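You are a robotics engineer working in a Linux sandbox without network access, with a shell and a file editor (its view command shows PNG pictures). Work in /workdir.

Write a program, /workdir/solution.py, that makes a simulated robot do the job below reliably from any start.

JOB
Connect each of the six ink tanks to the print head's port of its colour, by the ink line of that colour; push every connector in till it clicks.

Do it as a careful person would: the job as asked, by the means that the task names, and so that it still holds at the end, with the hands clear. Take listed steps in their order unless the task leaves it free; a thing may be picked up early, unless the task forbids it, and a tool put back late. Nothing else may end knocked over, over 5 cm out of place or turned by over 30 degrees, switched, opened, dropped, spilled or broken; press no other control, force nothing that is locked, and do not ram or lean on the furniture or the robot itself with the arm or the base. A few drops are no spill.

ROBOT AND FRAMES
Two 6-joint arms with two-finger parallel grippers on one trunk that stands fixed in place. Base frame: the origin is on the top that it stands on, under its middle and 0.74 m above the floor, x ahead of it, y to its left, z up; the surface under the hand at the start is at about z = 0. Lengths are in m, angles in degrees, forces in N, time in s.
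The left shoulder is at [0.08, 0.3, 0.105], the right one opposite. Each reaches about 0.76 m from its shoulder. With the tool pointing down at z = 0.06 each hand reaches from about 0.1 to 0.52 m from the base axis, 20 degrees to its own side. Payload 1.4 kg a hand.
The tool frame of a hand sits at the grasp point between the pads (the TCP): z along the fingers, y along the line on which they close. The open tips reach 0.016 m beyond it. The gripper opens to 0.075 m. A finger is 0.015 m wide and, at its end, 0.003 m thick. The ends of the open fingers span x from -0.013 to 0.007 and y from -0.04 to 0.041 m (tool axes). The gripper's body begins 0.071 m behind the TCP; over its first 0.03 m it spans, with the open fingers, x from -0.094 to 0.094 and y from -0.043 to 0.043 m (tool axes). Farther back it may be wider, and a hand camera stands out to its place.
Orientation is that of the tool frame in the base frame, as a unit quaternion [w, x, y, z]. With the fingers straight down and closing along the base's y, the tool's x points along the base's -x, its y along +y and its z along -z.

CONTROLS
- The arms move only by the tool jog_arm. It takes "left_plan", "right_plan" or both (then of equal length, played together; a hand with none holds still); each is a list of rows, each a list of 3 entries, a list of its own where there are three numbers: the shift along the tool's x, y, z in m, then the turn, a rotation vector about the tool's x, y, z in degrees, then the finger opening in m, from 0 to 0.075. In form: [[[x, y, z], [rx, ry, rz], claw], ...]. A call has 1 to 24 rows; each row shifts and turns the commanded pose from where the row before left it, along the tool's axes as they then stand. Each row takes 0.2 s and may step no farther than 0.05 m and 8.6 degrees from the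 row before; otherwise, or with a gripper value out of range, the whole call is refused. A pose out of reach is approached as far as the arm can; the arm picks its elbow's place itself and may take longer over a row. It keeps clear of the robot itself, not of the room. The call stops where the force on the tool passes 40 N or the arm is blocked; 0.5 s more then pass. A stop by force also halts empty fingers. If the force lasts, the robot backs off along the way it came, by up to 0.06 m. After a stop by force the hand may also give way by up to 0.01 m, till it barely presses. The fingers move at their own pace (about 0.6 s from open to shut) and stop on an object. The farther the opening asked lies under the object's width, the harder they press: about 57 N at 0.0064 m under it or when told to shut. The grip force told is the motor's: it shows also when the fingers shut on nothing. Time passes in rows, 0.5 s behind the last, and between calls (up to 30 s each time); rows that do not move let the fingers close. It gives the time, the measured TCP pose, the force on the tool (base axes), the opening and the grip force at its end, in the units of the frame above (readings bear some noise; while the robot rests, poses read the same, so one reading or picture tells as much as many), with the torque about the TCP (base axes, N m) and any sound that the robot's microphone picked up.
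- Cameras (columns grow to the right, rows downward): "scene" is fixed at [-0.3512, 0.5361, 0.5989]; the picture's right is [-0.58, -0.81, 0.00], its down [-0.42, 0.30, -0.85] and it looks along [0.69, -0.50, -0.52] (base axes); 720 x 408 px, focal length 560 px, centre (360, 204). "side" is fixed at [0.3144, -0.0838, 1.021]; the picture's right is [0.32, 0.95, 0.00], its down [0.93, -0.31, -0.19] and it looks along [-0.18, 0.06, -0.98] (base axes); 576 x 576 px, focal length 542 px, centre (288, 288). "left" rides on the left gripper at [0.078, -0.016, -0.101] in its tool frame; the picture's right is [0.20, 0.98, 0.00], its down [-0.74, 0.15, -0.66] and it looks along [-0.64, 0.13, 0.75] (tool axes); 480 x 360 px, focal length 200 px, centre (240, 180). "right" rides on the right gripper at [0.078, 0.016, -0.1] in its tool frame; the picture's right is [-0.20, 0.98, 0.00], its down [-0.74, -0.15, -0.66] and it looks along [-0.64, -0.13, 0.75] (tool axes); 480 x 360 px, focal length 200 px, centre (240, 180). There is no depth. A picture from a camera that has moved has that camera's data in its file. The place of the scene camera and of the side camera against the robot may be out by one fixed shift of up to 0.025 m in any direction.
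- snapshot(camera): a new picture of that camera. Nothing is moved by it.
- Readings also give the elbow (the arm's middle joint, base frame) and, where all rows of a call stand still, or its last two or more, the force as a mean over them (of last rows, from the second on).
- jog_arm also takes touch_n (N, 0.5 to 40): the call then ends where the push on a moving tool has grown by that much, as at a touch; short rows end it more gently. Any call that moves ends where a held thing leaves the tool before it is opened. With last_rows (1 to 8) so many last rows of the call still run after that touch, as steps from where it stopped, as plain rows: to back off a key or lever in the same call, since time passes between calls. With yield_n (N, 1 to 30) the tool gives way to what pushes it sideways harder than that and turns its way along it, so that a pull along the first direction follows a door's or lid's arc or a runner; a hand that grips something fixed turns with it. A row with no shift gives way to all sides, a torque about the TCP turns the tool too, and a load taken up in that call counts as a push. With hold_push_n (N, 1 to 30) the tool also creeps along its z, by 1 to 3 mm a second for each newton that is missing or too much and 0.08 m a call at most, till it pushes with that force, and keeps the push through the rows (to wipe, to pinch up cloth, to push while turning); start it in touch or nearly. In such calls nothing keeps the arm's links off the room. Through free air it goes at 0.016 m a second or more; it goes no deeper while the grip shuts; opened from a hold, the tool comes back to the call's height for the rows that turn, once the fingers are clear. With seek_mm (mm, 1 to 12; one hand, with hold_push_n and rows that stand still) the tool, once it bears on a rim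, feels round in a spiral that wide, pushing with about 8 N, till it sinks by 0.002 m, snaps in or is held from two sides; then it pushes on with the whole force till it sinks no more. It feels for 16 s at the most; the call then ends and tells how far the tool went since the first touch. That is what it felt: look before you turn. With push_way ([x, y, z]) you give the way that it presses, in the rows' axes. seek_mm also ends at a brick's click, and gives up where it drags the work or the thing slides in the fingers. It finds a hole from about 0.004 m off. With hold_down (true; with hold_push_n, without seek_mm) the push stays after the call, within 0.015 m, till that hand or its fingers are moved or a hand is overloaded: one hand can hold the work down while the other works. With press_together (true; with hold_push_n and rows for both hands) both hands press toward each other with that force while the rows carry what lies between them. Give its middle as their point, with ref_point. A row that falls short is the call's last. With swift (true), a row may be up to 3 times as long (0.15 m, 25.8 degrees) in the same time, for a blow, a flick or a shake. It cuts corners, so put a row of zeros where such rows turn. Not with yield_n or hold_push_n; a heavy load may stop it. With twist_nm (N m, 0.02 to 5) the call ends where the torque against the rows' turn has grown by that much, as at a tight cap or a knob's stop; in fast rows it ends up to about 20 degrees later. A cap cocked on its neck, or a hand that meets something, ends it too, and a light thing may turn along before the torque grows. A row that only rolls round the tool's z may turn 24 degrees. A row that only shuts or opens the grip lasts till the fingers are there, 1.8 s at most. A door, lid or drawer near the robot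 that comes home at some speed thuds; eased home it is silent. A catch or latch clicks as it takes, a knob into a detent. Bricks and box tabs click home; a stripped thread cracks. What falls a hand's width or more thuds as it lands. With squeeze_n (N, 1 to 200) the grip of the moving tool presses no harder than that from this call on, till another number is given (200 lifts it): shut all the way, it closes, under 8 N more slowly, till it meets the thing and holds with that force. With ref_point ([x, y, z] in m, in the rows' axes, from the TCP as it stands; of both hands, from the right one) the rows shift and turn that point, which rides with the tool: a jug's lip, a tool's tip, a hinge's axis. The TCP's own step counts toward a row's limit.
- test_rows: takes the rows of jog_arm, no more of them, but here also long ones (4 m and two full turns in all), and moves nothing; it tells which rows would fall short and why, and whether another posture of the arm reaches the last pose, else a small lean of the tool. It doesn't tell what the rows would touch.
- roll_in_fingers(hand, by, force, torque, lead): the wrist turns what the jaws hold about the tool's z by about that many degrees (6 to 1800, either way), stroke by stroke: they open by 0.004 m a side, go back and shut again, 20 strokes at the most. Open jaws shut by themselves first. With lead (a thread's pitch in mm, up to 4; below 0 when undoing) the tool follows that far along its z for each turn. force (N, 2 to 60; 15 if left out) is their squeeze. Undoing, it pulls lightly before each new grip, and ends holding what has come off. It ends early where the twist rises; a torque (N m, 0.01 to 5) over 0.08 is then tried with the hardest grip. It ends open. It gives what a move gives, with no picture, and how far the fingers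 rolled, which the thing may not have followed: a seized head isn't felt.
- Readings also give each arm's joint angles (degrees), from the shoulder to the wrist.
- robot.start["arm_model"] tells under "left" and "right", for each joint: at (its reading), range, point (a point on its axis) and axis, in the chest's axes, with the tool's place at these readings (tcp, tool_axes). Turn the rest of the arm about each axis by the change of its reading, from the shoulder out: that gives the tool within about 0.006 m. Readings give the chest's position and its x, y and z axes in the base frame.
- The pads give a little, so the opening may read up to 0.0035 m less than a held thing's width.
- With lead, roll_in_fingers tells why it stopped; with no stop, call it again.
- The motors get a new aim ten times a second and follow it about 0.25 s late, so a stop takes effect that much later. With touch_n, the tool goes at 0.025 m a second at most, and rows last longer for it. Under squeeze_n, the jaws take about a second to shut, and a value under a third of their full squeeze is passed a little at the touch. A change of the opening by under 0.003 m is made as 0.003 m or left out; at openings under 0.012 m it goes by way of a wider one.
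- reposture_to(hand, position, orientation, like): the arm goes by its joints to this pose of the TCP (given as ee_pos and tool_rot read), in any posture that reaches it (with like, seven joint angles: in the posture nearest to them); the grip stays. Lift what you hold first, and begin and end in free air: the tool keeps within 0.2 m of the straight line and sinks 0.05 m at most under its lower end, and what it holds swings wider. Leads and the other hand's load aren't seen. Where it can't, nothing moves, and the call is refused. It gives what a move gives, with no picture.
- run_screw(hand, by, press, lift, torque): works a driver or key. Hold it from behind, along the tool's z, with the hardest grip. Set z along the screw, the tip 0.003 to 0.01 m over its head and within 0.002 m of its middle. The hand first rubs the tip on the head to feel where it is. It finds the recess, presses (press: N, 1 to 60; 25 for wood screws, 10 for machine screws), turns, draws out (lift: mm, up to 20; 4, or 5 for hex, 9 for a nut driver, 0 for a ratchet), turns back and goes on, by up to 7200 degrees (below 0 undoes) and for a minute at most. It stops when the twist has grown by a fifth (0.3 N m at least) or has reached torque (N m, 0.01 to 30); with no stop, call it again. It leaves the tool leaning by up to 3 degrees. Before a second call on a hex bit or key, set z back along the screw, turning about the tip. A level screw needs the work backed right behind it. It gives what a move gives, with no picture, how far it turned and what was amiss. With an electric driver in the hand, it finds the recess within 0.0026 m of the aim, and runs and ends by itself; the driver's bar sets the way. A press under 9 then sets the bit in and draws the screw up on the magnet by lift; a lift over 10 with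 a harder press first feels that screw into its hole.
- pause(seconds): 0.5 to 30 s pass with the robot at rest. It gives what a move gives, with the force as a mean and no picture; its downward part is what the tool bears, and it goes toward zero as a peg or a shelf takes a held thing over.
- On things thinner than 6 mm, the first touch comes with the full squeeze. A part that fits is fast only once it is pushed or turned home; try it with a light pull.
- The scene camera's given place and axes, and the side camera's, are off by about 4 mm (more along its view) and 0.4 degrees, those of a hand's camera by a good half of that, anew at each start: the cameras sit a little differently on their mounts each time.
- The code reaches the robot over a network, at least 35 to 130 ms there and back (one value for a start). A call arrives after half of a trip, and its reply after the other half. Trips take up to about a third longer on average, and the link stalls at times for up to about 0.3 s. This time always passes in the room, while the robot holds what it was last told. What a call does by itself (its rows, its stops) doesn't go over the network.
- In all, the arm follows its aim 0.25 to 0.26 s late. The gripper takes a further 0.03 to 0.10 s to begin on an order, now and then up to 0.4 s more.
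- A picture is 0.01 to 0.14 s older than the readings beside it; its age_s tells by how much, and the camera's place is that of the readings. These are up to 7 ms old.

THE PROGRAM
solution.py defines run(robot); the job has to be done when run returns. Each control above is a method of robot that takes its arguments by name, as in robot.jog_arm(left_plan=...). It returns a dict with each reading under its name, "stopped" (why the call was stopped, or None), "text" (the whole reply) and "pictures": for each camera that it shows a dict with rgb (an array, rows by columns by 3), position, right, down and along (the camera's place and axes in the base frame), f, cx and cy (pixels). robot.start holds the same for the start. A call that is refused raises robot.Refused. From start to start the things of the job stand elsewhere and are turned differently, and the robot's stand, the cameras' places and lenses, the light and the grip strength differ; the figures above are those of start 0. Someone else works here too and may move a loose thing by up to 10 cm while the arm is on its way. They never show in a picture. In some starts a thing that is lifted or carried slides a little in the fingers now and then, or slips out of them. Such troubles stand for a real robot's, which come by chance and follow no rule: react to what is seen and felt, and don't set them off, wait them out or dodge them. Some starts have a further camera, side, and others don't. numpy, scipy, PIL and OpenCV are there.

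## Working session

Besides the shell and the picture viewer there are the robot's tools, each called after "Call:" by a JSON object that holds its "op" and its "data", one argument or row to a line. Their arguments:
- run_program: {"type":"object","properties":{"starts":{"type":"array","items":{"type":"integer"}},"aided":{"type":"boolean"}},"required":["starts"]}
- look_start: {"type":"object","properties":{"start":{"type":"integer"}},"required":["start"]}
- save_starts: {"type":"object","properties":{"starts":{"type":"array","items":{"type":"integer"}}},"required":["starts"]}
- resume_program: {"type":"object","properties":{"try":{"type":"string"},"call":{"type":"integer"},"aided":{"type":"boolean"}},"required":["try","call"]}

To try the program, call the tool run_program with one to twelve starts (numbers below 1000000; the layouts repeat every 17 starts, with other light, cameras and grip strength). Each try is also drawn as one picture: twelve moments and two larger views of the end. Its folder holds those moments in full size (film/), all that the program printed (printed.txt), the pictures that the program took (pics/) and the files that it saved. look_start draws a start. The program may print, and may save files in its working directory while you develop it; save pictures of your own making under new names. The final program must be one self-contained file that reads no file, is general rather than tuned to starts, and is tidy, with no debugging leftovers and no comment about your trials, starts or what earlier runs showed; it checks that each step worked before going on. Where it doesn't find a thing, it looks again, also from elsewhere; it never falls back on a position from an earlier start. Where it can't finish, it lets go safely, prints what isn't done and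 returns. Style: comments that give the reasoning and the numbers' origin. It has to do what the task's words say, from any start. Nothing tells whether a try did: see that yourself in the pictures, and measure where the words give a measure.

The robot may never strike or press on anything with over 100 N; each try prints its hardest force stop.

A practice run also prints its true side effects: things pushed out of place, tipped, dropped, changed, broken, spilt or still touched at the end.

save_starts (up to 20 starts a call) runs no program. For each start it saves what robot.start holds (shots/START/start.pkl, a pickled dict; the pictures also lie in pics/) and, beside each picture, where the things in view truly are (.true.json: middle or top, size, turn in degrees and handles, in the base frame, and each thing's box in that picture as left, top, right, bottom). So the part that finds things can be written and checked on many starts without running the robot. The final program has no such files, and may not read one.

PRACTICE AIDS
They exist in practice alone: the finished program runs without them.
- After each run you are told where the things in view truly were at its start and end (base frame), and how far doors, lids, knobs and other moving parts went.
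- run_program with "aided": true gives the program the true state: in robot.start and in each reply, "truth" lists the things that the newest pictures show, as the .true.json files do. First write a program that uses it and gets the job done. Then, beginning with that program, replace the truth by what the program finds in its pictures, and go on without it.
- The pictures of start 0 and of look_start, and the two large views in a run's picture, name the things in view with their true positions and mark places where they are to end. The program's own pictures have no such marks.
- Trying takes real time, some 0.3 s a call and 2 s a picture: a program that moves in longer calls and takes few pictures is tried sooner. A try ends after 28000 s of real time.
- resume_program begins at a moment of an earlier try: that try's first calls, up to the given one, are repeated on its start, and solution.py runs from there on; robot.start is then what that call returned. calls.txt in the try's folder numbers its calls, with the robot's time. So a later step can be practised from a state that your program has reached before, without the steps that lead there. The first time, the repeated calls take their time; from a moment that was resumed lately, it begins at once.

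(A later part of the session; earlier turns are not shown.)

```bash
cd /workdir && cat src/50_motion.py src/60_plan.py src/65_plug.py
```

```text
# --------------------------------------------------------------------------- moving a hand

# Balls that cover a hand, in tool axes: x, y, z, radius. The fingers' come in mirrored pairs
# and move outward with the opening.
FINGER_BALLS = np.array([[-0.003, 0.001, 0.008, 0.008], [-0.012, 0.004, -0.020, 0.016], [-0.048, 0.012, -0.046, 0.014],
                         [-0.086, 0.016, -0.068, 0.015], [-0.005, 0.014, -0.062, 0.018]])
BODY_BALLS = np.array([[-0.044, 0.0, -0.108, 0.052], [-0.044, 0.0, -0.166, 0.045], [0.025, 0.0, -0.110, 0.015]])
CAMERA_RADIUS, LINK_RADIUS, POST_RADIUS = 0.02, 0.042, 0.05
BOX_TOP = 0.21  # over the tanks and the bottles
JOINT_MARGIN = np.radians(3)


class Hand:
    """Moves one arm. Poses here are true ones; the reading errors are put in and taken out."""

    def __init__(self, cell, name):
        self.cell, self.name, self.side = cell, name, SIDE[name]
        self.arm = cell.rig.arms[name]
        self.chain = self.arm.chain
        self.opening = cell.reply[name + "_width"]
        self.rest = np.array([0.20, self.side * 0.50, 0.18]), tool_rot(self.side * np.radians(45), np.radians(10))
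        self.rest_balls = self.balls(self.chain.joints(*self.rest), 0.075)

    def reading(self, key):
        return self.cell.reply[f"{self.name}_{key}"]

    def read_q(self):
        return self.chain.joints(*read_pose(self.cell.reply, self.name))

    def q(self):
        return self.arm.true_joints(self.read_q())

    def pose(self):
        return self.chain.pose(self.q())

    def look(self):
        picture = self.cell.robot.snapshot(camera=self.name)["pictures"][self.name]
        return Shot(self.arm, picture, self.reading("width"))

    # ---- room

    def balls(self, q, opening):
        """Centres and radii of the balls round the hand (first) and round the two long links."""
        points, _, pos, rot = self.chain.links(q)
        fingers = FINGER_BALLS + [0, opening / 2, 0, 0]
        local = np.vstack([fingers, fingers * [1, -1, 1, 1], BODY_BALLS, np.r_[self.arm.mount_pos, CAMERA_RADIUS]])
        hand = pos[..., None, :] + local[:, :3] @ np.swapaxes(rot, -1, -2)
        share = np.linspace(0, 1, 5)[:, None]
        links = [points[..., i:i + 1, :] * (1 - share) + points[..., i + 1:i + 2, :] * share for i in (2, 1)]
        return np.concatenate([hand] + links, -2), np.r_[local[:, 3], np.full(10, LINK_RADIUS)]

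    def room(self, q, opening, floor=True):
        """The least gap to the boxes, the robot and (with floor) whatever lies on the table."""
        centres, radii = self.balls(q, opening)
        ahead = self.cell.rig.before_fronts(centres)
        gaps = np.maximum(ahead, centres[..., 2] - BOX_TOP)
        gaps = np.minimum(gaps, np.hypot(centres[..., 0], centres[..., 1]) - POST_RADIUS)
        if floor:  # loose connectors are 0.015 m high, plugged ones and their hoses 0.048 m
            gaps = np.minimum(gaps, centres[..., 2] - np.where(ahead < 0.09, 0.045, 0.015))
        others, other_radii = self.cell.other(self).rest_balls  # only one arm works at a time
        apart = np.linalg.norm(centres[..., None, :] - others, axis=-1) - other_radii
        gaps = np.minimum(gaps, apart.min(-1) - 0.01) - radii
        hand, own = centres[..., :-10, :], centres[..., -5:, :].copy()
        own = np.concatenate([own, np.broadcast_to(self.chain.base + 0.035 * UP, own[..., :1, :].shape)], -2)
        apart = np.linalg.norm(hand[..., None, :] - own[..., None, :, :], axis=-1).min(-1)
        return np.minimum(gaps.min(-1), (apart - POST_RADIUS - radii[:-10]).min(-1))

    def can_stand(self, pos, rot, opening, gap=0.005, floor=True):
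        q = self.chain.joints(pos, rot)
        return (self.chain.slack(q) > JOINT_MARGIN) & (self.room(q, opening, floor) > gap)

    # ---- motion

    def jog(self, rows, **options):
        """Send rows, a call's worth at a time; returns why it stopped, or None."""
        for first in range(0, len(rows), 24):
            self.cell.reply = self.cell.robot.jog_arm(**{self.name + "_plan": rows[first:first + 24]}, **options)
            if self.cell.reply["stopped"] and not options: log('   STOP', self.cell.reply["stopped"][:120], extras(self.cell.reply))  #dev
            if self.cell.reply["stopped"]:
                break
        return self.cell.reply["stopped"]

    def rows(self, poses, step=0.04):
        """Rows that lead the command through these poses, counted from the first of them."""
        rows = []
        for (pos, rot), (next_pos, next_rot) in zip(poses, poses[1:]):
            swing = rotvec_of(rot.T @ next_rot)
            count = int(np.ceil(max(np.linalg.norm(next_pos - pos) / step, np.degrees(np.linalg.norm(swing)) / 8, 1)))
            for i in range(count):
                shift = (rot @ turn(swing * i / count)).T @ (next_pos - pos) / count
                rows.append([shift.tolist(), np.degrees(swing / count).tolist(), float(self.opening)])
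        return rows

    def follow(self, true_qs, step=0.04, **options):
        poses = [self.chain.pose(self.arm.read_joints(q)) for q in true_qs]
        return self.jog(self.rows([read_pose(self.cell.reply, self.name)] + poses, step), **options)

    def line(self, pos, rot, step=0.03, **options):
        """Straight to a pose close by; the caller knows that the way is free."""
        return self.follow([self.chain.joints(pos, rot)], step, **options)

    def miss(self, pos, rot):
        """How far the hand is from a pose; a degree counts as half a millimetre."""
        at, turned = self.pose()
        return np.linalg.norm(at - pos) + np.degrees(np.linalg.norm(rotvec_of(turned.T @ rot))) * 0.0005

    def settle(self, pos, rot, within=0.0015, tries=3):
        """Friction leaves the arm a millimetre or two short; ask for the rest again."""
        for _ in range(tries):
            if self.miss(pos, rot) < within or self.line(pos, rot):
                break

    def grip(self, opening, **options):
        self.opening = opening
        self.jog([[[0, 0, 0], [0, 0, 0], float(opening)]], **options)

    def route(self, goal, allowed=None):
        """Joint angles along a free way to the goal: direct, or by one or two turning points."""
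        start = self.q()
        opening = max(self.opening, self.reading("width"))
        least = min(0.012, self.room(start, opening) - 0.002, self.room(goal, opening) - 0.002)

        def leg(a, b):
            qs = np.linspace(a, b, int(np.abs(b - a).max() / np.radians(4)) + 2)
            free = (self.room(qs, opening) > least).all()
            return list(qs[1:]) if free and (allowed is None or allowed(self.chain.pose(qs)[0])) else None

        def backed_off(q):
            pos, rot = self.chain.pose(q)
            qs = self.chain.joints(pos + [[-0.02, 0, 0.02], [-0.05, 0, 0.03], [0, 0, 0.06], [-0.08, 0, 0.08]], rot)
            return [[q] for q in qs[self.chain.slack(qs) > 0]]

        middle = (start + goal) / 2
        tucked = [[np.r_[middle[0], np.radians([lean, 105 - lean, 60]), middle[4:]]] for lean in (0, -25)]
        ways = [a + b for a in [[]] + backed_off(start) for b in [[]] + backed_off(goal)]
        ways += [a + via + b for via in tucked for a in [[]] + backed_off(start) for b in [[]] + backed_off(goal)]
        ways = [[start] + way + [goal] for way in ways]
        for way in sorted(ways, key=lambda way: np.abs(np.diff(way, axis=0)).max(1).sum() + 0.1 * len(way)):
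            path = []
            for a, b in zip(way, way[1:]):
                part = leg(a, b)
                if part is None:
                    break
                path += part
            else:
                return path
        return None

    def travel(self, pos, rot, allowed=None, step=0.04):
        """Go to a pose in free air; False where there is no way or the arm was stopped."""
        other = self.cell.other(self)
        if other.miss(*other.rest) > 0.03 and not other.go(*other.rest):
            return False
        return self.go(pos, rot, allowed, step)

    def go(self, pos, rot, allowed=None, step=0.04):
        goal = self.chain.joints(pos, rot)
        path = self.route(goal, allowed) if self.chain.slack(goal) > 0 else None
        if path is None or self.follow(path, step):
            log('   go failed', self.name, pos, np.degrees(yaw_tilt(rot)).round(), path is None, self.cell.reply['stopped'])  #dev
            return False
        self.settle(pos, rot, 0.004, 1)
        return self.miss(pos, rot) < 0.015


class Cell:
    """The robot with its two hands and what it knows of the ports."""

    def __init__(self, robot):
        self.robot, self.reply = robot, robot.start
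        self.rig = Rig(robot.start)
        self.hands = {name: Hand(self, name) for name in SIDE}

    def other(self, hand):
        return self.hands["right" if hand.name == "left" else "left"]
# --------------------------------------------------------------------------- choosing grasps

# At a port the fingers must lean forward by 42 degrees or more, or their wings meet the tanks;
# past 50 degrees the camera meets the table at the pick-up.
PLUG_TILT = np.radians(43)
HOVER = 0.06         # height over a grasp from which it is looked at and begun
TIP_HEIGHT = 0.003   # of the fingertips over the table
HOSE_REACH = 0.43    # the hose is 0.455 m long from collar to collar; the rest is slack
HELD_WIDTH = (0.0115, 0.0165)  # what the opening reads on a connector's 0.015 m body


def grasp_pose(middle, heading, twist, tilt, along):
    """The tool pose whose pads cover a lying connector at `along` from its middle.

    The hand is turned by twist against the connector. The fingers' ends lie 0.016 m beyond
    the TCP and span -0.013 to 0.007 m in its x; that gives their lowest corner, and the
    middle of what they cover of the body lies 0.003 to 0.006 m ahead of the TCP.
    """
    heading, twist, tilt = np.broadcast_arrays(heading, twist, tilt)
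    below = 0.016 * np.cos(tilt) + np.maximum(0.007 * np.sin(tilt), -0.013 * np.sin(tilt))
    ahead = 0.003 + 0.003 * tilt / PLUG_TILT
    pos = middle + along * level(heading) - ahead[..., None] * level(heading + twist)
    return pos + (TIP_HEIGHT + below - LYING_Z)[..., None] * UP, tool_rot(heading + twist, tilt)


class Grasp:
    """One way to take a lying connector: for plugging it in, or only for laying it down anew."""

    def __init__(self, hand, twist, tilt, for_plugging):
        self.hand, self.twist, self.tilt, self.for_plugging = hand, twist, tilt, for_plugging
        # For plugging, hold it behind its middle: the fingertips then stop 0.005 m short of the box.
        self.along = -0.005 if for_plugging else 0.0
        self.opening = 0.028 + 0.02 * abs(np.sin(twist))

    def pose(self, middle, heading):
        return grasp_pose(middle, heading, self.twist, self.tilt, self.along)

    def possible(self, middle, heading):
        pos, rot = self.pose(middle, heading)
        return (self.hand.can_stand(pos, rot, self.opening, 0.002, floor=False)
                & self.hand.can_stand(pos + HOVER * UP, rot, self.opening, 0.002))

    def gap(self, middle, heading, obstacles):
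        """The least gap between the hand and some points on other connectors' axes."""
        centres, radii = self.hand.balls(self.hand.chain.joints(*self.pose(middle, heading)), self.opening)
        apart = np.linalg.norm(centres[..., :-10, None, :] - obstacles, axis=-1).min(-1)
        return (apart - radii[:-10]).min(-1) - LYING_Z


def hands_for(cell, box, slot):
    """The hands that can plug at this port, the nearer one first."""
    port, inward = cell.rig.port(box, slot), cell.rig.inward(box)
    places = port + np.outer([-0.026, -0.07], inward) + np.outer([0.011, 0.045], UP)
    rot = tool_rot(heading_of(inward), PLUG_TILT)
    able = [hand for hand in cell.hands.values() if hand.chain.slack(hand.chain.joints(places, rot)).min() > 2 * JOINT_MARGIN]
    return sorted(able, key=lambda hand: abs(hand.chain.base[1] - port[1]))


def crowding(gap):
    return 8 * ramp(gap, 0.006, -0.002)


def plugging_grasps(hands, seen, obstacles):
    """(cost, grasp) of each way to take a connector so that it can be plugged in at once."""
    found = []
    for rank, hand in enumerate(hands):
        for twist in (0, 8, -8, 16, -16, 24, -24):
            grasp = Grasp(hand, np.radians(twist), PLUG_TILT, True)
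            if grasp.possible(seen.middle, seen.heading):
                found.append((abs(twist) / 10 + rank + crowding(grasp.gap(seen.middle, seen.heading, obstacles)), grasp))
    return found


def relaying_plans(cell, hands, seen, obstacles, far_end, anchored):
    """(cost, grasp, middle, heading) of each way to lay a connector where a plugging grasp fits.

    far_end is where the line's other end is; it can be dragged along unless it is anchored.
    """
    grid = np.mgrid[0.16:0.38:0.02, -0.24:0.25:0.03, -90:91:15].reshape(3, -1)
    middles = np.c_[grid[0], seen.middle[1] + grid[1], np.full(grid.shape[1], LYING_Z)]
    headings = np.radians(grid[2])
    swing = wrap(headings - seen.heading)
    # Pulling the hose along its length disturbs least; pushing it makes it bow out.
    span = np.linalg.norm(middles - 0.024 * level(headings) - far_end, axis=-1)
    pushed = np.maximum(np.linalg.norm(seen.middle - 0.024 * level(seen.heading) - far_end) - 0.03 - span, 0)
    costs = (np.abs(swing) * 1.5 + np.linalg.norm(middles - seen.middle, axis=-1) * 8 + pushed * 12
             + 6 * ramp(np.linalg.norm(middles[:, None] - obstacles, axis=-1).min(-1), 0.06, 0.025))
    fine = (cell.rig.before_fronts(middles + TIP * level(headings)) > 0.06) & (span < (HOSE_REACH if anchored else 1))
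    middles, headings, swing, costs = middles[fine], headings[fine], swing[fine], costs[fine]
    # The stiff hose turns a connector back by up to a third of its turn once it is let go.
    after = np.full(len(costs), np.inf)
    for rank, hand in enumerate(hands):
        grasp = Grasp(hand, 0.0, PLUG_TILT, True)
        fits = grasp.possible(middles, headings) & grasp.possible(middles, headings - swing / 3)
        after = np.minimum(after, np.where(fits, rank + crowding(grasp.gap(middles, headings, obstacles)), np.inf))
    fine = np.argsort(costs + after)[:min(300, np.isfinite(after).sum())]
    middles, headings, costs = middles[fine], headings[fine], (costs + after)[fine]
    found = []
    for hand in cell.hands.values():
        for twist in (0, 180, 15, -15, 165, -165):
            for tilt in (0, 20, 40, -15):
                grasp = Grasp(hand, np.radians(twist), np.radians(tilt), False)
                if len(costs) and grasp.possible(seen.middle, seen.heading):
                    # Shut fingers have turned the connector into line with them.
                    held = Grasp(hand, np.pi * round(twist / 180), grasp.tilt, False)
                    total = np.where(held.possible(middles, headings), costs + crowding(held.gap(middles, headings, obstacles)), np.inf)
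                    best = np.argmin(total)
                    cost = (total[best] + (twist % 180 != 0) * 1.5 + abs(tilt) / 60 + (hand not in hands[:1]) * 0.5
                            + crowding(grasp.gap(seen.middle, seen.heading, obstacles)))
                    if np.isfinite(cost):
                        found.append((cost, grasp, middles[best], headings[best]))
    return found
# --------------------------------------------------------------------------- plugging in

# How far a joint's servo gives way per N m, measured by pushing. The wrist is so soft that a
# plain push of 20 N would tip the hand by over 15 degrees and wedge the connector.
SERVO_GIVE = np.radians([0.19, 0.19, 0.19, 5.3, 5.3, 5.3])
MOST_PUSH = 33.0  # N; push fits take up to about 25 N, and a call stops at 40 N


class Plugging:
    """Brings the connector in a hand into its port."""

    def __init__(self, cell, hand, box, slot, middle, axis):
        self.cell, self.hand, self.box, self.slot = cell, hand, box, slot
        self.middle, self.axis = middle, axis  # of the connector, in tool axes
        self.bias = np.zeros(3)                # what the last picture adds to the arm's model
        self.command = None                    # the pose that the servos aim at, while in touch

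    def frame(self):
        """Rows: into the port, to the left, up."""
        inward = self.cell.rig.inward(self.box)
        return np.array([inward, np.cross(UP, inward), UP])

    def tip(self):
        return self.middle + TIP * self.axis

    def pose(self, place):
        """The tool pose that holds the connector level, its tip at this place in the port's frame."""
        frame = self.frame()
        tilt = np.clip(np.arctan2(self.axis[2], -self.axis[0]), np.radians(41), np.radians(50))
        rot = tool_rot(heading_of(frame[0]), tilt)
        return self.cell.rig.port(self.box, self.slot) + place @ frame - self.bias - rot @ self.tip(), rot

    def torques(self, q, push):
        pos, rot = self.hand.chain.pose(q)
        return self.hand.chain.jacobian(q, pos + rot @ self.tip())[:3].T @ self.frame()[0] * push

    def place(self, push=0.0):
        """Where the tip is in the port's frame; a push bends the arm by more than its motors read."""
        q = self.hand.q()
        pos, rot = self.hand.chain.pose(q - self.hand.arm.errors[1] * self.torques(q, push))
        return self.frame() @ (pos + rot @ self.tip() + self.bias - self.cell.rig.port(self.box, self.slot))

    def look(self, pitch=0.035):
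        """Measure the connector in the fingers and the ports beyond; False if it isn't there."""
        rig, shot = self.cell.rig, self.hand.look()
        measure_rings(rig, shot)
        if len(shot.rings) > 2:
            rig.shots.append(shot)
            rig.solve(1)
        self.middle, self.axis, contrast = fit_held(shot, self.middle, self.axis, np.array([0.003, 0.003, 0.002, pitch]))
        pos, rot = self.hand.pose()
        self.bias = shot.from_tool(self.tip()) - pos - rot @ self.tip()
        keep(shot, 'held', held=(self.middle, self.axis)); log('   held', (self.middle * 1e3).round(1), 'tilt %.1f c %.2f' % (np.degrees(np.arctan2(self.axis[2], -self.axis[0])), contrast), 'rings', len(shot.rings), 'bias', (self.bias * 1e3).round(1), 'place', (self.place() * 1e3).round(1), 'w', self.hand.reading('width'))  #dev
        return contrast > 0.25

    def holding(self):
        return HELD_WIDTH[0] < self.hand.reading("width") < HELD_WIDTH[1]

    def press(self, place, push=0.0, step=0.004):
        """Aim the servos so that the tip, resting at this place, pushes straight in with this force."""
        hand = self.hand
        q = hand.chain.joints(*self.pose(place))
        command = hand.chain.pose(hand.arm.read_joints(q) + (SERVO_GIVE + hand.arm.errors[1]) * self.torques(q, push))
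        stopped = hand.jog(hand.rows([self.command, command], step))
        self.command = read_pose(self.cell.reply, hand.name) if stopped else command
        log('   press', (np.array(place) * 1e3).round(1), push, '->', (self.place(push) * 1e3).round(1), 'yt', np.degrees(yaw_tilt(hand.pose()[1])).round(1), 'F', hand.reading('ft_force'), self.cell.reply.get('heard', ''))  #dev
        return "snap" in self.cell.reply.get("heard", "")

    def line_up(self, offset):
        """Close in on the port in short steps, so that the joints' friction keeps its sign."""
        for gap in (0.010, 0.007, 0.005, 0.004):
            self.hand.line(*self.pose(offset - [gap, 0, 0]))
            if gap < 0.008 and np.abs(self.place() - offset)[1:].max() < 0.0007:
                break
        log('   lined', (self.place() * 1e3).round(1))  #dev
        self.command = read_pose(self.cell.reply, self.hand.name)

    def enter(self, offset):
        """Slide the tip into the hole; on a miss the soft wrist lets it rest lightly on the front."""
        self.press(offset + [0.008, 0, 0], step=0.003)
        return self.place()[0] > 0.0035

    def push_home(self):
        """Push harder and harder till it clicks, then ease off so that the hand won't spring."""
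        place, clicked = self.place(), False
        place[1:] = 0
        for push in np.arange(3.0, MOST_PUSH + 1, 3.0):
            clicked = self.press(place + [0.0015, 0, 0], push, 0.012)
            place[0] = min(self.place(push)[0], SPIGOT + 0.002)
            if clicked or not self.holding():
                break
        self.press(place, 0.0, 0.012)
        return clicked

    def run(self, allowed):
        """True once it has clicked. Otherwise the hand ends in front of the port."""
        hand = self.hand
        over = np.array([-0.035, 0.0, 0.03])
        if not (hand.travel(*self.pose(over), allowed, 0.03) and self.holding() and self.look()):
            return False
        for offset in np.array([[0, 0, 0.5], [0, 0, 0.5], [0, 0, 4], [0, 0, -3], [0, 3, 1], [0, -3, 1]]) / 1000:
            hand.line(*self.pose(offset - [0.016, 0, 0]))
            if not (self.holding() and self.look()):
                break
            self.line_up(offset)
            if self.enter(offset) and self.push_home():
                return True
            self.press(offset - [0.012, 0, 0])
        hand.line(*self.pose(over))
        return False
```

```bash
cd /workdir && cat src/70_job.py; echo ------; cat dev.py; echo -----; cat e6.py mk.sh; echo ------; cat t13.py fake.py devload.py sh.py
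```

```text
# --------------------------------------------------------------------------- the job

BOX_NAMES = ("tank", "print head")
# Where the left hand looks from at first (the right one mirrored): x, y, z, yaw, tilt. The
# ports are seen from many sides, which is what tells the joints' errors apart.
FIRST_VIEWS = [(0.26, 0.36, 0.16, 0, 8), (0.28, 0.34, 0.10, -55, 35), (0.30, 0.20, 0.08, 0, 42), (0.30, 0.0, 0.10, 0, 42),
               (0.27, 0.08, 0.10, 55, 30), (0.26, 0.10, 0.16, 0, 8), (0.18, 0.10, 0.14, 0, 0), (0.18, 0.36, 0.14, 0, 8)]


class Job:
    def __init__(self, robot):
        self.cell = Cell(robot)
        self.rig, self.hands = self.cell.rig, self.cell.hands
        self.loose = []       # the newest sighting of each lying connector
        self.plugged = set()  # (box, colour)

    def slot(self, box, colour):
        return self.rig.colours[box].index(colour)

    def port(self, box, colour):
        return self.rig.port(box, self.slot(box, colour))

    # ---- looking

    def survey(self):
        for hand in self.hands.values():
            # The hands start close over the boxes: first straight back and up.
            hand.opening = 0.0
            pos, _ = hand.pose()
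            hand.line(np.array([0.25, pos[1], 0.17]), tool_rot(0.0, np.radians(10)))
        shots = []
        for hand in self.hands.values():
            for x, y, z, yaw, tilt in FIRST_VIEWS:
                if hand.travel(np.array([x, hand.side * y, z]), tool_rot(hand.side * np.radians(yaw), np.radians(tilt))):
                    shots.append(hand.look())
        if not find_boxes(self.rig, shots):
            return False
        for shot in shots:
            keep(shot, 'survey')  #dev
            self.note(shot)
        return True

    def note(self, shot):
        """Bring the list of lying connectors up to date with a picture."""
        measure_rings(self.rig, shot)
        view = TableView(self.rig, shot)
        found = [seen for seen in sightings(view) if seen.fit[0] > 0.7 and seen.fit[1] > 0.38 and seen.lead > 0.025
                 and shot.inside(shot.project(seen.middle), 12)]
        for seen in found:
            self.loose = [old for old in self.loose
                          if old.colour != seen.colour or np.linalg.norm(old.middle - seen.middle) > 0.04] + [seen]
        for colour in COLOURS:
            for old in self.ends(colour)[::-1][len(self.open_boxes(colour)):]:
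                self.loose.remove(old)
        return found

    def ends(self, colour):
        return [seen for seen in self.loose if seen.colour == colour]

    def open_boxes(self, colour):
        return [box for box in (0, 1) if (box, colour) not in self.plugged]

    def forget(self, seen):
        self.loose = [old for old in self.loose if old is not seen]

    def look_over(self, spot):
        """A picture from above of the table round a spot."""
        for hand in sorted(self.hands.values(), key=lambda hand: abs(hand.chain.base[1] - spot[1])):
            for back, z, yaw, tilt in ((0.03, 0.16, 0, 8), (0.0, 0.16, 0, -5), (0.0, 0.16, 60, 0), (0.0, 0.16, -60, 0)):
                pos = np.array([np.clip(spot[0] - back, 0.17, self.rig.boxes[:, 0].min() - 0.15), spot[1], z])
                rot = tool_rot(np.radians(yaw), np.radians(tilt))
                if hand.can_stand(pos, rot, hand.opening) and hand.travel(pos, rot):
                    shot = hand.look()
                    found = self.note(shot)
                    keep(shot, 'over', found=[(s.colour, s.middle, s.heading) for s in found])  #dev
                    return found
        return []

    def locate(self, colour, hints):
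        """Look, first at the hints and then all over the table, till the line's free ends are known."""
        grid = [np.array([x, y, 0.0]) for x in (0.32, 0.2) for y in (-0.5, -0.3, -0.1, 0.1, 0.3, 0.5)]
        grid.sort(key=lambda spot: min(np.linalg.norm(spot - hint) for hint in hints))
        for spot in hints + grid:
            if len(self.ends(colour)) == len(self.open_boxes(colour)):
                return True
            self.look_over(spot)
        return len(self.ends(colour)) == len(self.open_boxes(colour))

    # ---- handling

    def obstacles(self, but):
        points = [seen.middle + along * level(seen.heading) for seen in self.loose if seen is not but for along in (-0.01, 0.01)]
        points += [self.port(*end) - out * self.rig.inward(end[0]) for end in self.plugged for out in (0.015, 0.035)]
        return np.array(points + [UP])

    def anchor(self, colour):
        """Where the hose leaves the line's plugged end, if it has one."""
        for box in (0, 1):
            if (box, colour) in self.plugged:
                return self.port(box, colour) - 0.039 * self.rig.inward(box)
        return None

    def choose(self, colour):
        """The best next move for a line: (sighting, box, grasp, where to lay it or None)."""
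        ends = sorted(self.ends(colour), key=lambda seen: -seen.middle[1])
        anchor, options = self.anchor(colour), []
        for seen, box in zip(ends, self.open_boxes(colour)):
            hands, obstacles = hands_for(self.cell, box, self.slot(box, colour)), self.obstacles(seen)
            far_end = anchor if anchor is not None else ends[1 - box].middle
            # Of two free ends, the one that pulls the hose along goes first.
            bow = 0 if anchor is not None else 20 * max(0.40 - np.linalg.norm(self.port(box, colour) - far_end), 0)
            direct = plugging_grasps(hands, seen, obstacles)
            options += [(cost + bow, seen, box, grasp, None) for cost, grasp in direct]
            if min([cost for cost, _ in direct] + [np.inf]) > 4:
                options += [(2 + cost + bow, seen, box, grasp, goal) for cost, grasp, *goal
                            in relaying_plans(self.cell, hands, seen, obstacles, far_end, anchor is not None)]
        best = min(options, key=lambda option: option[0], default=None)
        if best: log(' choose', colour, 'cost %.1f' % best[0], best[1].middle, '%.0f' % np.degrees(best[1].heading), 'box', best[2], best[3].hand.name, np.degrees([best[3].twist, best[3].tilt]).round(), best[4] and (best[4][0], round(np.degrees(best[4][1]))), 't', self.cell.reply['time_s'])  #dev
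        return best and best[1:]

    def take(self, seen, grasp):
        """Pick a connector up. Returns its middle and axis in tool axes, or None."""
        hand = grasp.hand
        hand.opening = grasp.opening
        for _ in range(2):
            pos, rot = grasp.pose(seen.middle, seen.heading)
            if not hand.travel(pos + HOVER * UP, rot):
                return None
            shot = hand.look()
            self.forget(seen)
            again = [new for new in self.note(shot) if new.colour == seen.colour and np.linalg.norm(new.middle - seen.middle) < 0.04]
            keep(shot, 'hover', found=[(s.colour, s.middle, s.heading) for s in again])  #dev
            if not again or not grasp.possible(again[0].middle, again[0].heading):
                log('   not there / not possible', again and (again[0].middle, np.degrees(again[0].heading)))  #dev
                return None
            moved, seen = np.linalg.norm(again[0].middle - seen.middle), again[0]
            if moved < 0.015:
                break
        pos, rot = grasp.pose(seen.middle, seen.heading)
        hand.line(pos + 0.02 * UP, rot)
        hand.settle(pos + 0.02 * UP, rot)
        stopped = hand.line(pos, rot, 0.005, touch_n=8)
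        if not stopped:
            hand.settle(pos, rot, 0.0015, 1)
        at, turned = hand.pose()
        log('   down', ((at - pos) * 1e3).round(1), 'moved %.1f' % (moved * 1e3), stopped and stopped[:60])  #dev
        self.forget(seen)
        if at[2] - pos[2] < 0.004:
            hand.grip(0.0)
            log('   grip', hand.reading('width'))  #dev
            if HELD_WIDTH[0] < hand.reading("width") < HELD_WIDTH[1]:
                # Shut fingers have centred the connector and turned it into line with them.
                way = level(heading_of(turned[:, 1]) - np.pi / 2) * np.sign(np.cos(grasp.twist))
                middle = turned.T @ (seen.middle + grasp.along * (level(seen.heading) - way) - at) * [1, 0, 1]
                # Lifting it back along its hose keeps a stretched line slack.
                if not hand.line(pos + HOVER * UP - 0.012 * way, rot):
                    return middle, unit(turned.T @ way * [1, 0, 1])
        keep(hand.look(), 'failed')  #dev
        hand.grip(grasp.opening)
        hand.line(pos + HOVER * UP, rot)
        return None

    def lay(self, grasp, middle, heading, allowed):
        hand = grasp.hand
        pos, rot = Grasp(hand, np.pi * round(grasp.twist / np.pi), grasp.tilt, False).pose(middle, heading)
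        if hand.travel(pos + HOVER * UP, rot, allowed, 0.03):
            hand.line(pos + 0.015 * UP, rot)
            hand.line(pos, rot, 0.005, touch_n=8)
            hand.grip(0.03)
            hand.line(pos + HOVER * UP, rot)
        else:
            self.put_down(hand)

    def put_down(self, hand):
        """Lay whatever the hand holds on the table, a safe way from the boxes."""
        pos, rot = hand.pose()
        pos[0] -= max(0.10 - self.rig.before_fronts(pos), 0)
        hand.line(pos, rot)
        hand.line(np.r_[pos[:2], 0.02], rot, 0.005, touch_n=8)
        hand.grip(0.03)
        hand.line(np.r_[pos[:2], 0.02 + HOVER], rot)

    def advance(self, colour, hints):
        """One move on a line. Returns the places where its free ends should be looked for next."""
        if not self.locate(colour, hints):
            log(' NOT FOUND', colour)  #dev
            return hints
        hints = [seen.middle for seen in self.ends(colour)]
        choice = self.choose(colour)
        if choice is None:
            log(' NO PLAN', colour, [(s.middle, np.degrees(s.heading)) for s in self.ends(colour)])  #dev
            return hints
        seen, box, grasp, goal = choice
        hand, anchor = grasp.hand, self.anchor(colour)
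        held = self.take(seen, grasp)
        if held is None:
            return [seen.middle]
        hints = [end.middle for end in self.ends(colour)]
        self.loose = [old for old in self.loose if old.colour != colour]
        reach = np.inf if anchor is None else max(HOSE_REACH + 0.01, np.linalg.norm(hand.pose()[0] - anchor) + 0.003)

        def allowed(places):
            return anchor is None or (np.linalg.norm(places - anchor, axis=-1) < reach).all()

        if goal:
            self.lay(grasp, *goal, allowed)
        elif Plugging(self.cell, hand, box, self.slot(box, colour), *held).run(allowed):
            self.plugged.add((box, colour))
            log(' PLUGGED', colour, box, 't', self.cell.reply['time_s'])  #dev
            hand.grip(0.026)
            pos, rot = hand.pose()
            hand.line(pos - 0.055 * rot[:, 2], rot)
            return hints or [seen.middle]
        else:
            self.put_down(hand)
        return [hand.pose()[0]] + hints

    def run(self):
        if not self.survey():
            print("Not done: the ports were not found.")
            return
        log('boxes', self.rig.boxes.ravel(), len(self.loose), 'loose')  #dev
        # The lines nearest the boxes go first, before plugged hoses come to hang over them.
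        for colour in sorted(COLOURS, key=lambda colour: -np.mean([seen.middle[0] for seen in self.ends(colour)] or [0])):
            hints = [np.array([0.3, 0.0, 0.0])]
            for _ in range(9):
                if self.open_boxes(colour):
                    hints = self.advance(colour, hints)
        for hand in self.hands.values():
            hand.travel(*hand.rest)
        print("plugged", len(self.plugged), "t", self.cell.reply["time_s"])
------
# ---- dev helpers
import pickle, time
np.set_printoptions(precision=4,suppress=True,linewidth=220)
LOGF=None; SHOTS=[]
def log(*a):
    global LOGF
    if LOGF is None: LOGF=open('dev.txt','w')
    print(*a,file=LOGF,flush=True)
D=np.radians
def keep(shot,tag,**extra):
    SHOTS.append(dict(tag=tag,hand=shot.arm.hand,rgb=shot.rgb,f=shot.f,centre=shot.centre,q=shot.q,opening=shot.opening,pos=shot.pos,rot=shot.rot,tool_pos=shot.tool_pos,tool_rot=shot.tool_rot,**extra))
def save_shots(cell):
    pickle.dump(dict(shots=SHOTS,start=cell.robot.start,errors={h:a.errors for h,a in cell.rig.arms.items()},boxes=cell.rig.boxes,colours=cell.rig.colours),open('shots.pkl','wb'))
def extras(r): return {k:v for k,v in r.items() if not k.startswith(('left_','right_','chest','text','pictures','stopped','time_s','truth')) and 'joints allow' not in k}
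def conns(truth): return [t for t in truth if 'connector' in t['name']]
-----
def run(robot):
    job=Job(robot)
    try: job.run()
    except Exception:
        import traceback; log(traceback.format_exc()); print(traceback.format_exc()[-600:])
    finally: save_shots(job.cell)
#!/bin/bash
cd /workdir; cat src/[0-7]*.py dev.py "$@" > solution.py && python3 -c "import solution" && echo built
------
import solution as S, numpy as np, pickle, time, sys
from fake import Fake
S.log=print
exec(open('devload.py').read().split('def reload_run')[0].replace("for f in sorted","for f in [] and sorted").replace('Rig(','S.Rig(').replace('Shot(','S.Shot('))
for st in eval(sys.argv[1]):
    rig,shots,T=load(st); job=S.Job(Fake(st)); sv=[s for s in shots if s.tag=='survey']
    for s in sv: s.arm=job.rig.arms[s.arm.hand]
    S.find_boxes(job.rig,sv)
    for s in sv: job.note(s)
    print(st,len(job.loose))
    for c in S.COLOURS:
        t=time.time()
        if len(job.ends(c))==2: r=job.choose(c)
        if len(job.ends(c))!=2 or r is None: print('  none',c,len(job.ends(c)))
    print('%.1fs'%(time.time()-t))
    for h in job.hands.values(): h.go(*h.rest)
    seen,box,grasp,goal=r; job.take(seen,grasp); job.lay(grasp,seen.middle,seen.heading,None)
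    p=S.Plugging(job.cell,grasp.hand,box,2,np.array([0,0,0.015]),np.array([-0.731,0,0.682])); p.holding=lambda:True; look=p.look; p.look=lambda:look() or True
    if st==1: p.run(None)
# kinematic stand-in for the robot: checks code paths without the simulator
import pickle,numpy as np,solution as S
from scipy.spatial.transform import Rotation
class Fake:
    class Refused(Exception): pass
    def __init__(s,st):
        s.start=pickle.load(open(f'shots/{st}/start.pkl','rb')); s.r=dict(s.start); s.P={h:S.read_pose(s.r,h) for h in S.SIDE}; s.n=0
    def jog_arm(s,**k):
        s.n+=1
        for h in S.SIDE:
            rows=k.get(h+'_plan',[]); assert len(rows)<=24
            for d,r,w in rows:
                assert np.linalg.norm(d)<=0.05 and np.linalg.norm(r)<=8.6
                p,R=s.P[h]; s.P[h]=(p+R@d,R@S.turn(np.radians(r))); s.r[h+'_width']=w
            x,y,z,w=Rotation.from_matrix(s.P[h][1]).as_quat(); s.r[h+'_ee_pos']=list(s.P[h][0]); s.r[h+'_tool_rot']=[w,x,y,z]
        s.r=dict(s.r,stopped=None); return s.r
    def snapshot(s,camera): return dict(pictures={camera:s.start['pictures'][camera]},truth=[])
if __name__=='__main__':
    import time; t=time.time(); f=Fake(1); c=S.Cell(f); S.survey(c); print(f.n,time.time()-t,open('dev.txt').read())
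import pickle,glob,time,sys
for f in sorted(glob.glob('src/[0-7]*.py')): exec(compile(open(f).read(),f,'exec'))
np.set_printoptions(precision=4,suppress=True,linewidth=200)
DATA=[1,3,4,6,10,11,12,13,14,16]
def load(st):
    L,T,S=pickle.load(open(f'runs/007_start{st}/data.pkl','rb'))
    S['pictures']={h:p for t,h,p,r in L if t=='start'}
    rig=Rig(S); shots=[]
    for tag,h,pic,r in L:
        s=Shot(rig.arms[h],pic,r[h+'_width']); s.tag=tag; shots.append(s)
    return rig,shots,T
def reload_run(d):
    d=pickle.load(open(d+'/shots.pkl','rb')); rig=Rig(d['start']); rig.boxes=d['boxes']; rig.colours=d['colours']; shots=[]
    for h,e in d['errors'].items(): rig.arms[h].errors=e if len(e)==3 else e[[0,1,3]]
    for l in d['shots']:
        s=Shot.__new__(Shot); s.__dict__.update(l); s.arm=rig.arms[l['hand']]; s.rings=[]; s.terms=s.arm.error_terms(s.q); s.true_q=s.arm.true_joints(s.q); shots.append(s)
    return rig,shots
def draw_conn(im,shot,middle,axis,scale,off=(0,0),parts=(1,2,3),col=(0,0,255)):
    for i in parts:
        px=(outline(shot,middle,axis,i)-off+0.5)*scale-0.5
        cv2.polylines(im,[cv2.convexHull(np.round(px*16).astype(np.int32))],True,col,1,cv2.LINE_AA,4)
import sys,pickle,cv2
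from mont import *
d=pickle.load(open(sys.argv[1]+'/shots.pkl','rb')); L=d['shots']
idx=eval(sys.argv[2]) if len(sys.argv)>2 else range(len(L))
idx=[i for i in idx if i<len(L)]
sc=float(sys.argv[3]) if len(sys.argv)>3 else 0.8
crop=len(sys.argv)>4
ims=[(L[i]['rgb'][70:220,150:350] if crop else L[i]['rgb'])[...,::-1].copy() for i in idx]
mont(ims,int(1700//(ims[0].shape[1]*sc)),'viz/a.png',sc,[f"{i} {L[i]['tag']}" for i in idx])
```

View /workdir/start0/pics/000_scene.png

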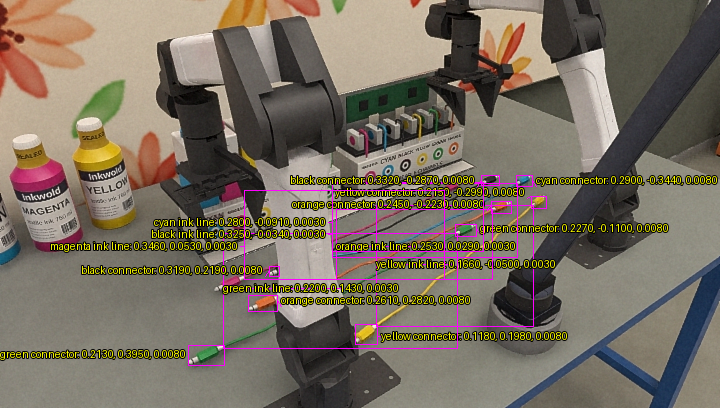

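```bash
cd /workdir && sed -i 's/import solution as S,/import solution as M,/; s/\bS\.\(log\|Job\|find_boxes\|COLOURS\|Plugging\)/M.\1/g; s/'"'"'S\.Rig(/'"'"'M.Rig(/; s/'"'"'S\.Shot(/'"'"'M.Shot(/' t13.py && ./mk.sh e6.py && time python3 t13.py "[1,12]" 2>&1 | cut -c1-200 | head -90
```

```text
built
1 12
 choose cyan cost 0.0 [0.2599 0.341  0.0075] 88 box 0 left [ 0. 43.] None t 0.0
 choose magenta cost 0.8 [0.3423 0.2735 0.0075] 91 box 0 left [-8. 43.] None t 0.0
 choose yellow cost 3.5 [0.1735 0.1742 0.0075] 88 box 0 left [180.   0.] (array([0.2   , 0.3542, 0.0075]), 90) t 0.0
 choose orange cost 1.8 [0.274  0.2598 0.0075] 93 box 0 right [ 0. 43.] None t 0.0
 choose green cost 2.4 [ 0.3726 -0.0949  0.0075] -76 box 1 right [24. 43.] None t 0.0
 choose black cost 0.8 [ 0.267  -0.293   0.0075] -89 box 0 left [ 8. 43.] None t 0.0
0.0s
   go failed left [ 0.266  -0.2821  0.0795] [-81.  43.] True None
   go failed left [ 0.2669 -0.287   0.0795] [-89.  43.] True None
   held [ 0.8 -1.2 15.8] tilt 43.0 c 0.02 rings 3 bias [-79.1 106.8  28. ] place [-112.4  106.8   56.4] w 0.03
   held [ 0.8 -1.2 15.8] tilt 43.0 c 0.02 rings 3 bias [-177.3  212.1   83.8] place [-112.4  106.7   56.4] w 0.03
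   lined [-7.   0.   0.5]
   press [8.  0.  0.5] 0.0 -> [8.  0.  0.5] yt [ 0.9 43. ] F [-0.8, 0.3, 0.7] 
   press [9.5 0.  0. ] 3.0 -> [21.5 -1.1 10.1] yt [ 2.  46.3] F [-0.8, 0.3, 0.7] 
   press [17.  0.  0.] 6.0 -> [40.6 -1.8 20.9] yt [ 3.  49.5] F [-0.8, 0.3, 0.7] 
   press [17.  0.  0.] 9.0 -> [51.8 -2.  32.4] yt [ 4.  52.6] F [-0.8, 0.3, 0.7] 
   press [17.  0.  0.] 12.0 -> [62.4 -1.9 44.5] yt [ 5.  55.8] F [-0.8, 0.3, 0.7] 
   press [17.  0.  0.] 15.0 -> [72.6 -1.3 57.3] yt [ 6.  58.8] F [-0.8, 0.3, 0.7] 
   press [17.  0.  0.] 18.0 -> [82.1 -0.1 70.7] yt [ 6.9 61.9] F [-0.8, 0.3, 0.7] 
   press [17.  0.  0.] 21.0 -> [91.   1.5 84.7] yt [ 7.8 64.8] F [-0.8, 0.3, 0.7] 
   press [17.  0.  0.] 24.0 -> [99.3  3.6 99.2] yt [ 8.7 67.8] F [-0.8, 0.3, 0.7] 
   press [17.  0.  0.] 27.0 -> [106.9   6.3 114.2] yt [ 9.5 70.7] F [-0.8, 0.3, 0.7] 
   press [17.  0.  0.] 30.0 -> [113.7   9.5 129.6] yt [10.3 73.5] F [-0.8, 0.3, 0.7] 
   press [17.  0.  0.] 33.0 -> [119.7  13.3 145.3] yt [11.  76.3] F [-0.8, 0.3, 0.7] 
   press [15.5  0.   0. ] 0.0 -> [15.5  0.  -0. ] yt [ 0.9 43. ] F [-0.8, 0.3, 0.7] 
   press [-12.    0.    0.5] 0.0 -> [-12.    0.    0.5] yt [ 0.9 43. ] F [-0.8, 0.3, 0.7] 
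   held [ 0.8 -1.2 15.8] tilt 43.0 c 0.03 rings 3 bias [-275.7  317.1  139.7] place [-112.4  106.7   56.4] w 0.03
   lined [-126.   101.5   -4.6]
   press [8.  0.  0.5] 0.0 -> [-122.1  105.8   -4.8] yt [ 0.9 43. ] F [-0.8, 0.3, 0.7] 
   press [-12.    0.    0.5] 0.0 -> [-128.6   98.6   -4.5] yt [ 0.9 43. ] F [-0.8, 0.3, 0.7] 
   held [ 0.8 -1.2 15.9] tilt 43.0 c 0.02 rings 3 bias [-258.3  326.9  198. ] place [-112.5  106.7   56.4] w 0.03
   lined [-118.5  100.8   12.7]
   press [8. 0. 4.] 0.0 -> [-114.4  105.2   13.1] yt [ 1. 43.] F [-0.8, 0.3, 0.7] 
   press [-12.   0.   4.] 0.0 -> [-121.4   97.9   12.4] yt [ 1. 43.] F [-0.8, 0.3, 0.7] 
   held [ 0.8 -1.3 15.9] tilt 43.0 c 0.02 rings 3 bias [-247.8  337.1  247.3] place [-112.4  106.6   56.4] w 0.03
   lined [-118.9  105.7   20.4]
   press [ 8.  0. -3.] 0.0 -> [-114.4  110.    21.4] yt [ 1. 43.] F [-0.8, 0.3, 0.7] 
   press [-12.   0.  -3.] 0.0 -> [-121.9  102.8   19.7] yt [ 1. 43.] F [-0.8, 0.3, 0.7] 
   held [ 0.8 -1.3 15.9] tilt 43.0 c 0.02 rings 3 bias [-238.4  341.5  281.6] place [-112.4  106.6   56.4] w 0.03
   lined [-116.3  108.7   32.1]
   press [8. 3. 1.] 0.0 -> [-111.7  112.9   33.3] yt [ 1. 43.] F [-0.8, 0.3, 0.7] 
   press [-12.   3.   1.] 0.0 -> [-119.5  105.9   31.2] yt [ 1. 43.] F [-0.8, 0.3, 0.7] 
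   held [ 0.8 -1.3 15.9] tilt 43.0 c 0.03 rings 3 bias [-227.5  346.1  306.6] place [-112.4  106.5   56.4] w 0.03
   lined [-116.5  107.9   39.3]
   press [ 8. -3.  1.] 0.0 -> [-111.6  112.    40.8] yt [ 1. 43.] F [-0.8, 0.3, 0.7] 
   press [-12.  -3.   1.] 0.0 -> [-119.9  105.2   38.4] yt [ 1. 43.] F [-0.8, 0.3, 0.7] 
12 12
 choose cyan cost 1.0 [ 0.2596 -0.0344  0.0075] 95 box 0 right [ 0. 43.] None t 0.0
 choose magenta cost 1.0 [0.3448 0.0685 0.0075] 92 box 0 right [ 0. 43.] None t 0.0
 choose yellow cost 0.0 [ 0.1967 -0.002   0.0075] 81 box 0 right [ 0. 43.] None t 0.0
 choose orange cost 0.0 [ 0.3009 -0.4338  0.0075] -69 box 1 right [ 0. 43.] None t 0.0
 choose green cost 0.0 [ 0.2265 -0.3621  0.0075] -88 box 1 right [ 0. 43.] None t 0.0
 choose black cost 4.8 [ 0.3381 -0.019   0.0075] 90 box 0 right [ 0. 43.] None t 0.0
0.4s
   not there / not possible []
real	0m14.032s
user	0m13.950s
sys	0m0.418s
```

Call:
{"op": "run_program", "data": {
  "starts": [0,1,4,12]
}}

```text
start 0: the program ran to its end; ended at 732 s after 473 calls; force stops 0; side effects: none; picture: runs/009_start0/film.png
truly, at the start (base frame, m): yellow ink line middle [0.166, -0.05, 0.003]; yellow connector middle [0.118, 0.198, 0.008], turned 11.0 degrees; yellow connector middle [0.215, -0.299, 0.008], turned 11.0 degrees; green ink line middle [0.22, 0.143, 0.003]; green connector middle [0.213, 0.395, 0.008], turned 2.0 degrees; green connector middle [0.227, -0.11, 0.008], turned 2.0 degrees; cyan ink line middle [0.28, -0.091, 0.003]; cyan connector middle [0.308, 0.157, 0.008], turned -17.0 degrees; cyan connector middle [0.29, -0.344, 0.008], turned 4.0 degrees; orange ink line middle [0.253, 0.029, 0.003]; orange connector middle [0.261, 0.282, 0.008], turned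 -1.0 degrees; orange connector middle [0.245, -0.223, 0.008], turned -2.0 degrees; black ink line middle [0.325, -0.034, 0.003]; black connector middle [0.319, 0.219, 0.008], turned 2.0 degrees; black connector middle [0.332, -0.287, 0.008], turned 1.0 degrees; magenta ink line middle [0.346, 0.053, 0.003]
truly, at the end (base frame, m): yellow ink line middle [0.34, 0.001, 0.027]; yellow connector middle [0.428, 0.188, 0.04], turned -90.0 degrees; yellow connector middle [0.428, -0.188, 0.04], turned 89.0 degrees; green ink line middle [0.314, -0.09, 0.018]; green connector middle [0.428, 0.05, 0.04], turned -90.0 degrees; green connector middle [0.428, -0.234, 0.04], turned 90.0 degrees; cyan ink line middle [0.353, 0.08, 0.022]; cyan connector middle [0.427, 0.279, 0.04], turned -88.0 degrees; cyan connector middle [0.427, -0.096, 0.04], turned 90.0 degrees; orange ink line middle [0.341, -0.092, 0.022]; orange connector middle [0.428, 0.096, 0.04], turned -89.0 degrees; orange connector middle [0.427, -0.28, 0.04], turned 90.0 degrees; black ink line middle [0.319, -0.017, 0.014]; black connector middle [0.428, 0.142, 0.04], turned -90.0 degrees; black connector middle [0.427, -0.142, 0.04], turned 90.0 degrees; magenta ink line middle [0.386, 0.149, 0.037]
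plugged 12 t 732.5

start 1: the program ran to its end; ended at 749 s after 476 calls; force stops 5, the hardest at 40 N; side effects: none; picture: runs/009_start1/film.png
truly, at the start (base frame, m): yellow ink line middle [0.164, -0.073, 0.003]; yellow connector middle [0.18, 0.179, 0.008], turned -4.0 degrees; yellow connector middle [0.147, -0.326, 0.008], turned -4.0 degrees; green ink line middle [0.339, 0.146, 0.004]; green connector middle [0.322, 0.398, 0.008], turned 4.0 degrees; green connector middle [0.372, -0.104, 0.008], turned 14.0 degrees; cyan ink line middle [0.255, 0.087, 0.003]; cyan connector middle [0.266, 0.34, 0.008], turned -3.0 degrees; cyan connector middle [0.244, -0.165, 0.008], turned -3.0 degrees; orange ink line middle [0.292, 0.008, 0.004]; orange connector middle [0.279, 0.26, 0.008], turned 3.0 degrees; orange connector middle [0.303, -0.243, 0.008], turned -6.0 degrees; black ink line middle [0.292, -0.051, 0.003]; black connector middle [0.325, 0.2, 0.008], turned -7.0 degrees; black connector middle [0.266, -0.301, 0.008], turned 0.0 degrees; magenta ink line middle [0.347, 0.019, 0.003]
truly, at the end (base frame, m): yellow ink line middle [0.34, -0.001, 0.022]; yellow connector middle [0.426, 0.188, 0.04], turned -89.0 degrees; yellow connector middle [0.428, -0.188, 0.04], turned 90.0 degrees; green ink line middle [0.324, 0.145, 0.004]; green connector middle [0.322, 0.396, 0.008], turned 2.0 degrees; green connector middle [0.368, -0.101, 0.008], turned 18.0 degrees; cyan ink line middle [0.341, 0.093, 0.021]; cyan connector middle [0.427, 0.28, 0.04], turned -89.0 degrees; cyan connector middle [0.427, -0.096, 0.04], turned 90.0 degrees; orange ink line middle [0.343, -0.091, 0.022]; orange connector middle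 [0.427, 0.096, 0.04], turned -89.0 degrees; orange connector middle [0.428, -0.28, 0.04], turned 90.0 degrees; black ink line middle [0.314, 0.0, 0.018]; black connector middle [0.428, 0.142, 0.04], turned -90.0 degrees; black connector middle [0.428, -0.142, 0.04], turned 90.0 degrees; magenta ink line middle [0.323, 0.07, 0.014]
plugged 10 t 748.9

start 4: the program ran to its end; ended at 1547 s after 885 calls; force stops 10, the hardest at 51 N; side effects: none; picture: runs/009_start4/film.png
truly, at the start (base frame, m): yellow ink line middle [0.176, -0.165, 0.003]; yellow connector middle [0.173, 0.088, 0.008], turned 1.0 degrees; yellow connector middle [0.18, -0.418, 0.008], turned 1.0 degrees; green ink line middle [0.194, -0.022, 0.003]; green connector middle [0.168, 0.23, 0.008], turned 6.0 degrees; green connector middle [0.219, -0.274, 0.008], turned 6.0 degrees; cyan ink line middle [0.26, -0.106, 0.003]; cyan connector middle [0.27, 0.146, 0.008], turned -9.0 degrees; cyan connector middle [0.259, -0.359, 0.008], turned -1.0 degrees; orange ink line middle [0.276, 0.008, 0.003]; orange connector middle [0.251, 0.26, 0.008], turned 6.0 degrees; orange connector middle [0.3, -0.244, 0.008], turned 6.0 degrees; black ink line middle [0.337, -0.064, 0.003]; black connector middle [0.332, 0.189, 0.008], turned 1.0 degrees; black connector middle [0.341, -0.317, 0.008], turned 1.0 degrees; magenta ink line middle [0.373, -0.025, 0.003]
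truly, at the end (base frame, m): yellow ink line middle [0.335, -0.05, 0.027]; yellow connector middle [0.428, 0.138, 0.039], turned -90.0 degrees; yellow connector middle [0.427, -0.238, 0.04], turned 89.0 degrees; green ink line middle [0.313, -0.14, 0.018]; green connector middle [0.428, 0.0, 0.04], turned -90.0 degrees; green connector middle [0.426, -0.284, 0.039], turned 90.0 degrees; cyan ink line middle [0.346, -0.044, 0.027]; cyan connector middle [0.429, 0.077, 0.01], turned -167.0 degrees; cyan connector middle [0.427, -0.146, 0.04], turned 96.0 degrees; orange ink line middle [0.341, -0.141, 0.023]; orange connector middle [0.428, 0.046, 0.04], turned -90.0 degrees; orange connector middle [0.427, -0.33, 0.04], turned 89.0 degrees; black ink line middle [0.313, -0.051, 0.016]; black connector middle [0.427, 0.092, 0.04], turned -90.0 degrees; black connector middle [0.426, -0.192, 0.04], turned 90.0 degrees; magenta ink line middle [0.314, 0.042, 0.015]
plugged 10 t 1547.3

start 12: the program ran to its end; ended at 1011 s after 701 calls; force stops 8, the hardest at 51 N; side effects: none; picture: runs/009_start12/film.png
truly, at the start (base frame, m): yellow ink line middle [0.151, -0.253, 0.003]; yellow connector middle [0.199, -0.004, 0.008], turned -11.0 degrees; yellow connector middle [0.102, -0.501, 0.008], turned -11.0 degrees; green ink line middle [0.214, -0.112, 0.003]; green connector middle [0.207, 0.141, 0.008], turned 2.0 degrees; green connector middle [0.222, -0.365, 0.008], turned 2.0 degrees; cyan ink line middle [0.297, -0.296, 0.003]; cyan connector middle [0.261, -0.046, 0.008], turned 4.0 degrees; cyan connector middle [0.333, -0.546, 0.008], turned 8.0 degrees; orange ink line middle [0.277, -0.19, 0.004]; orange connector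 middle [0.271, 0.062, 0.008], turned 5.0 degrees; orange connector middle [0.295, -0.438, 0.008], turned 20.0 degrees; black ink line middle [0.315, -0.279, 0.004]; black connector middle [0.339, -0.028, 0.008], turned -1.0 degrees; black connector middle [0.278, -0.527, 0.008], turned -1.0 degrees; magenta ink line middle [0.356, -0.189, 0.003]
truly, at the end (base frame, m): yellow ink line middle [0.252, -0.166, 0.012]; yellow connector middle [0.427, -0.012, 0.04], turned -90.0 degrees; yellow connector middle [0.136, -0.387, 0.008], turned -22.0 degrees; green ink line middle [0.314, -0.296, 0.018]; green connector middle [0.428, -0.15, 0.04], turned -90.0 degrees; green connector middle [0.428, -0.434, 0.04], turned 90.0 degrees; cyan ink line middle [0.31, -0.096, 0.014]; cyan connector middle [0.428, 0.08, 0.04], turned -90.0 degrees; cyan connector middle [0.284, -0.337, 0.009], turned -20.0 degrees; orange ink line middle [0.34, -0.286, 0.022]; orange connector middle [0.428, -0.104, 0.04], turned -89.0 degrees; orange connector middle [0.428, -0.48, 0.04], turned 89.0 degrees; black ink line middle [0.316, -0.205, 0.015]; black connector middle [0.428, -0.058, 0.04], turned -90.0 degrees; black connector middle [0.428, -0.342, 0.04], turned 90.0 degrees; magenta ink line middle [0.315, -0.109, 0.015]
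plugged 10 t 1011.4
```

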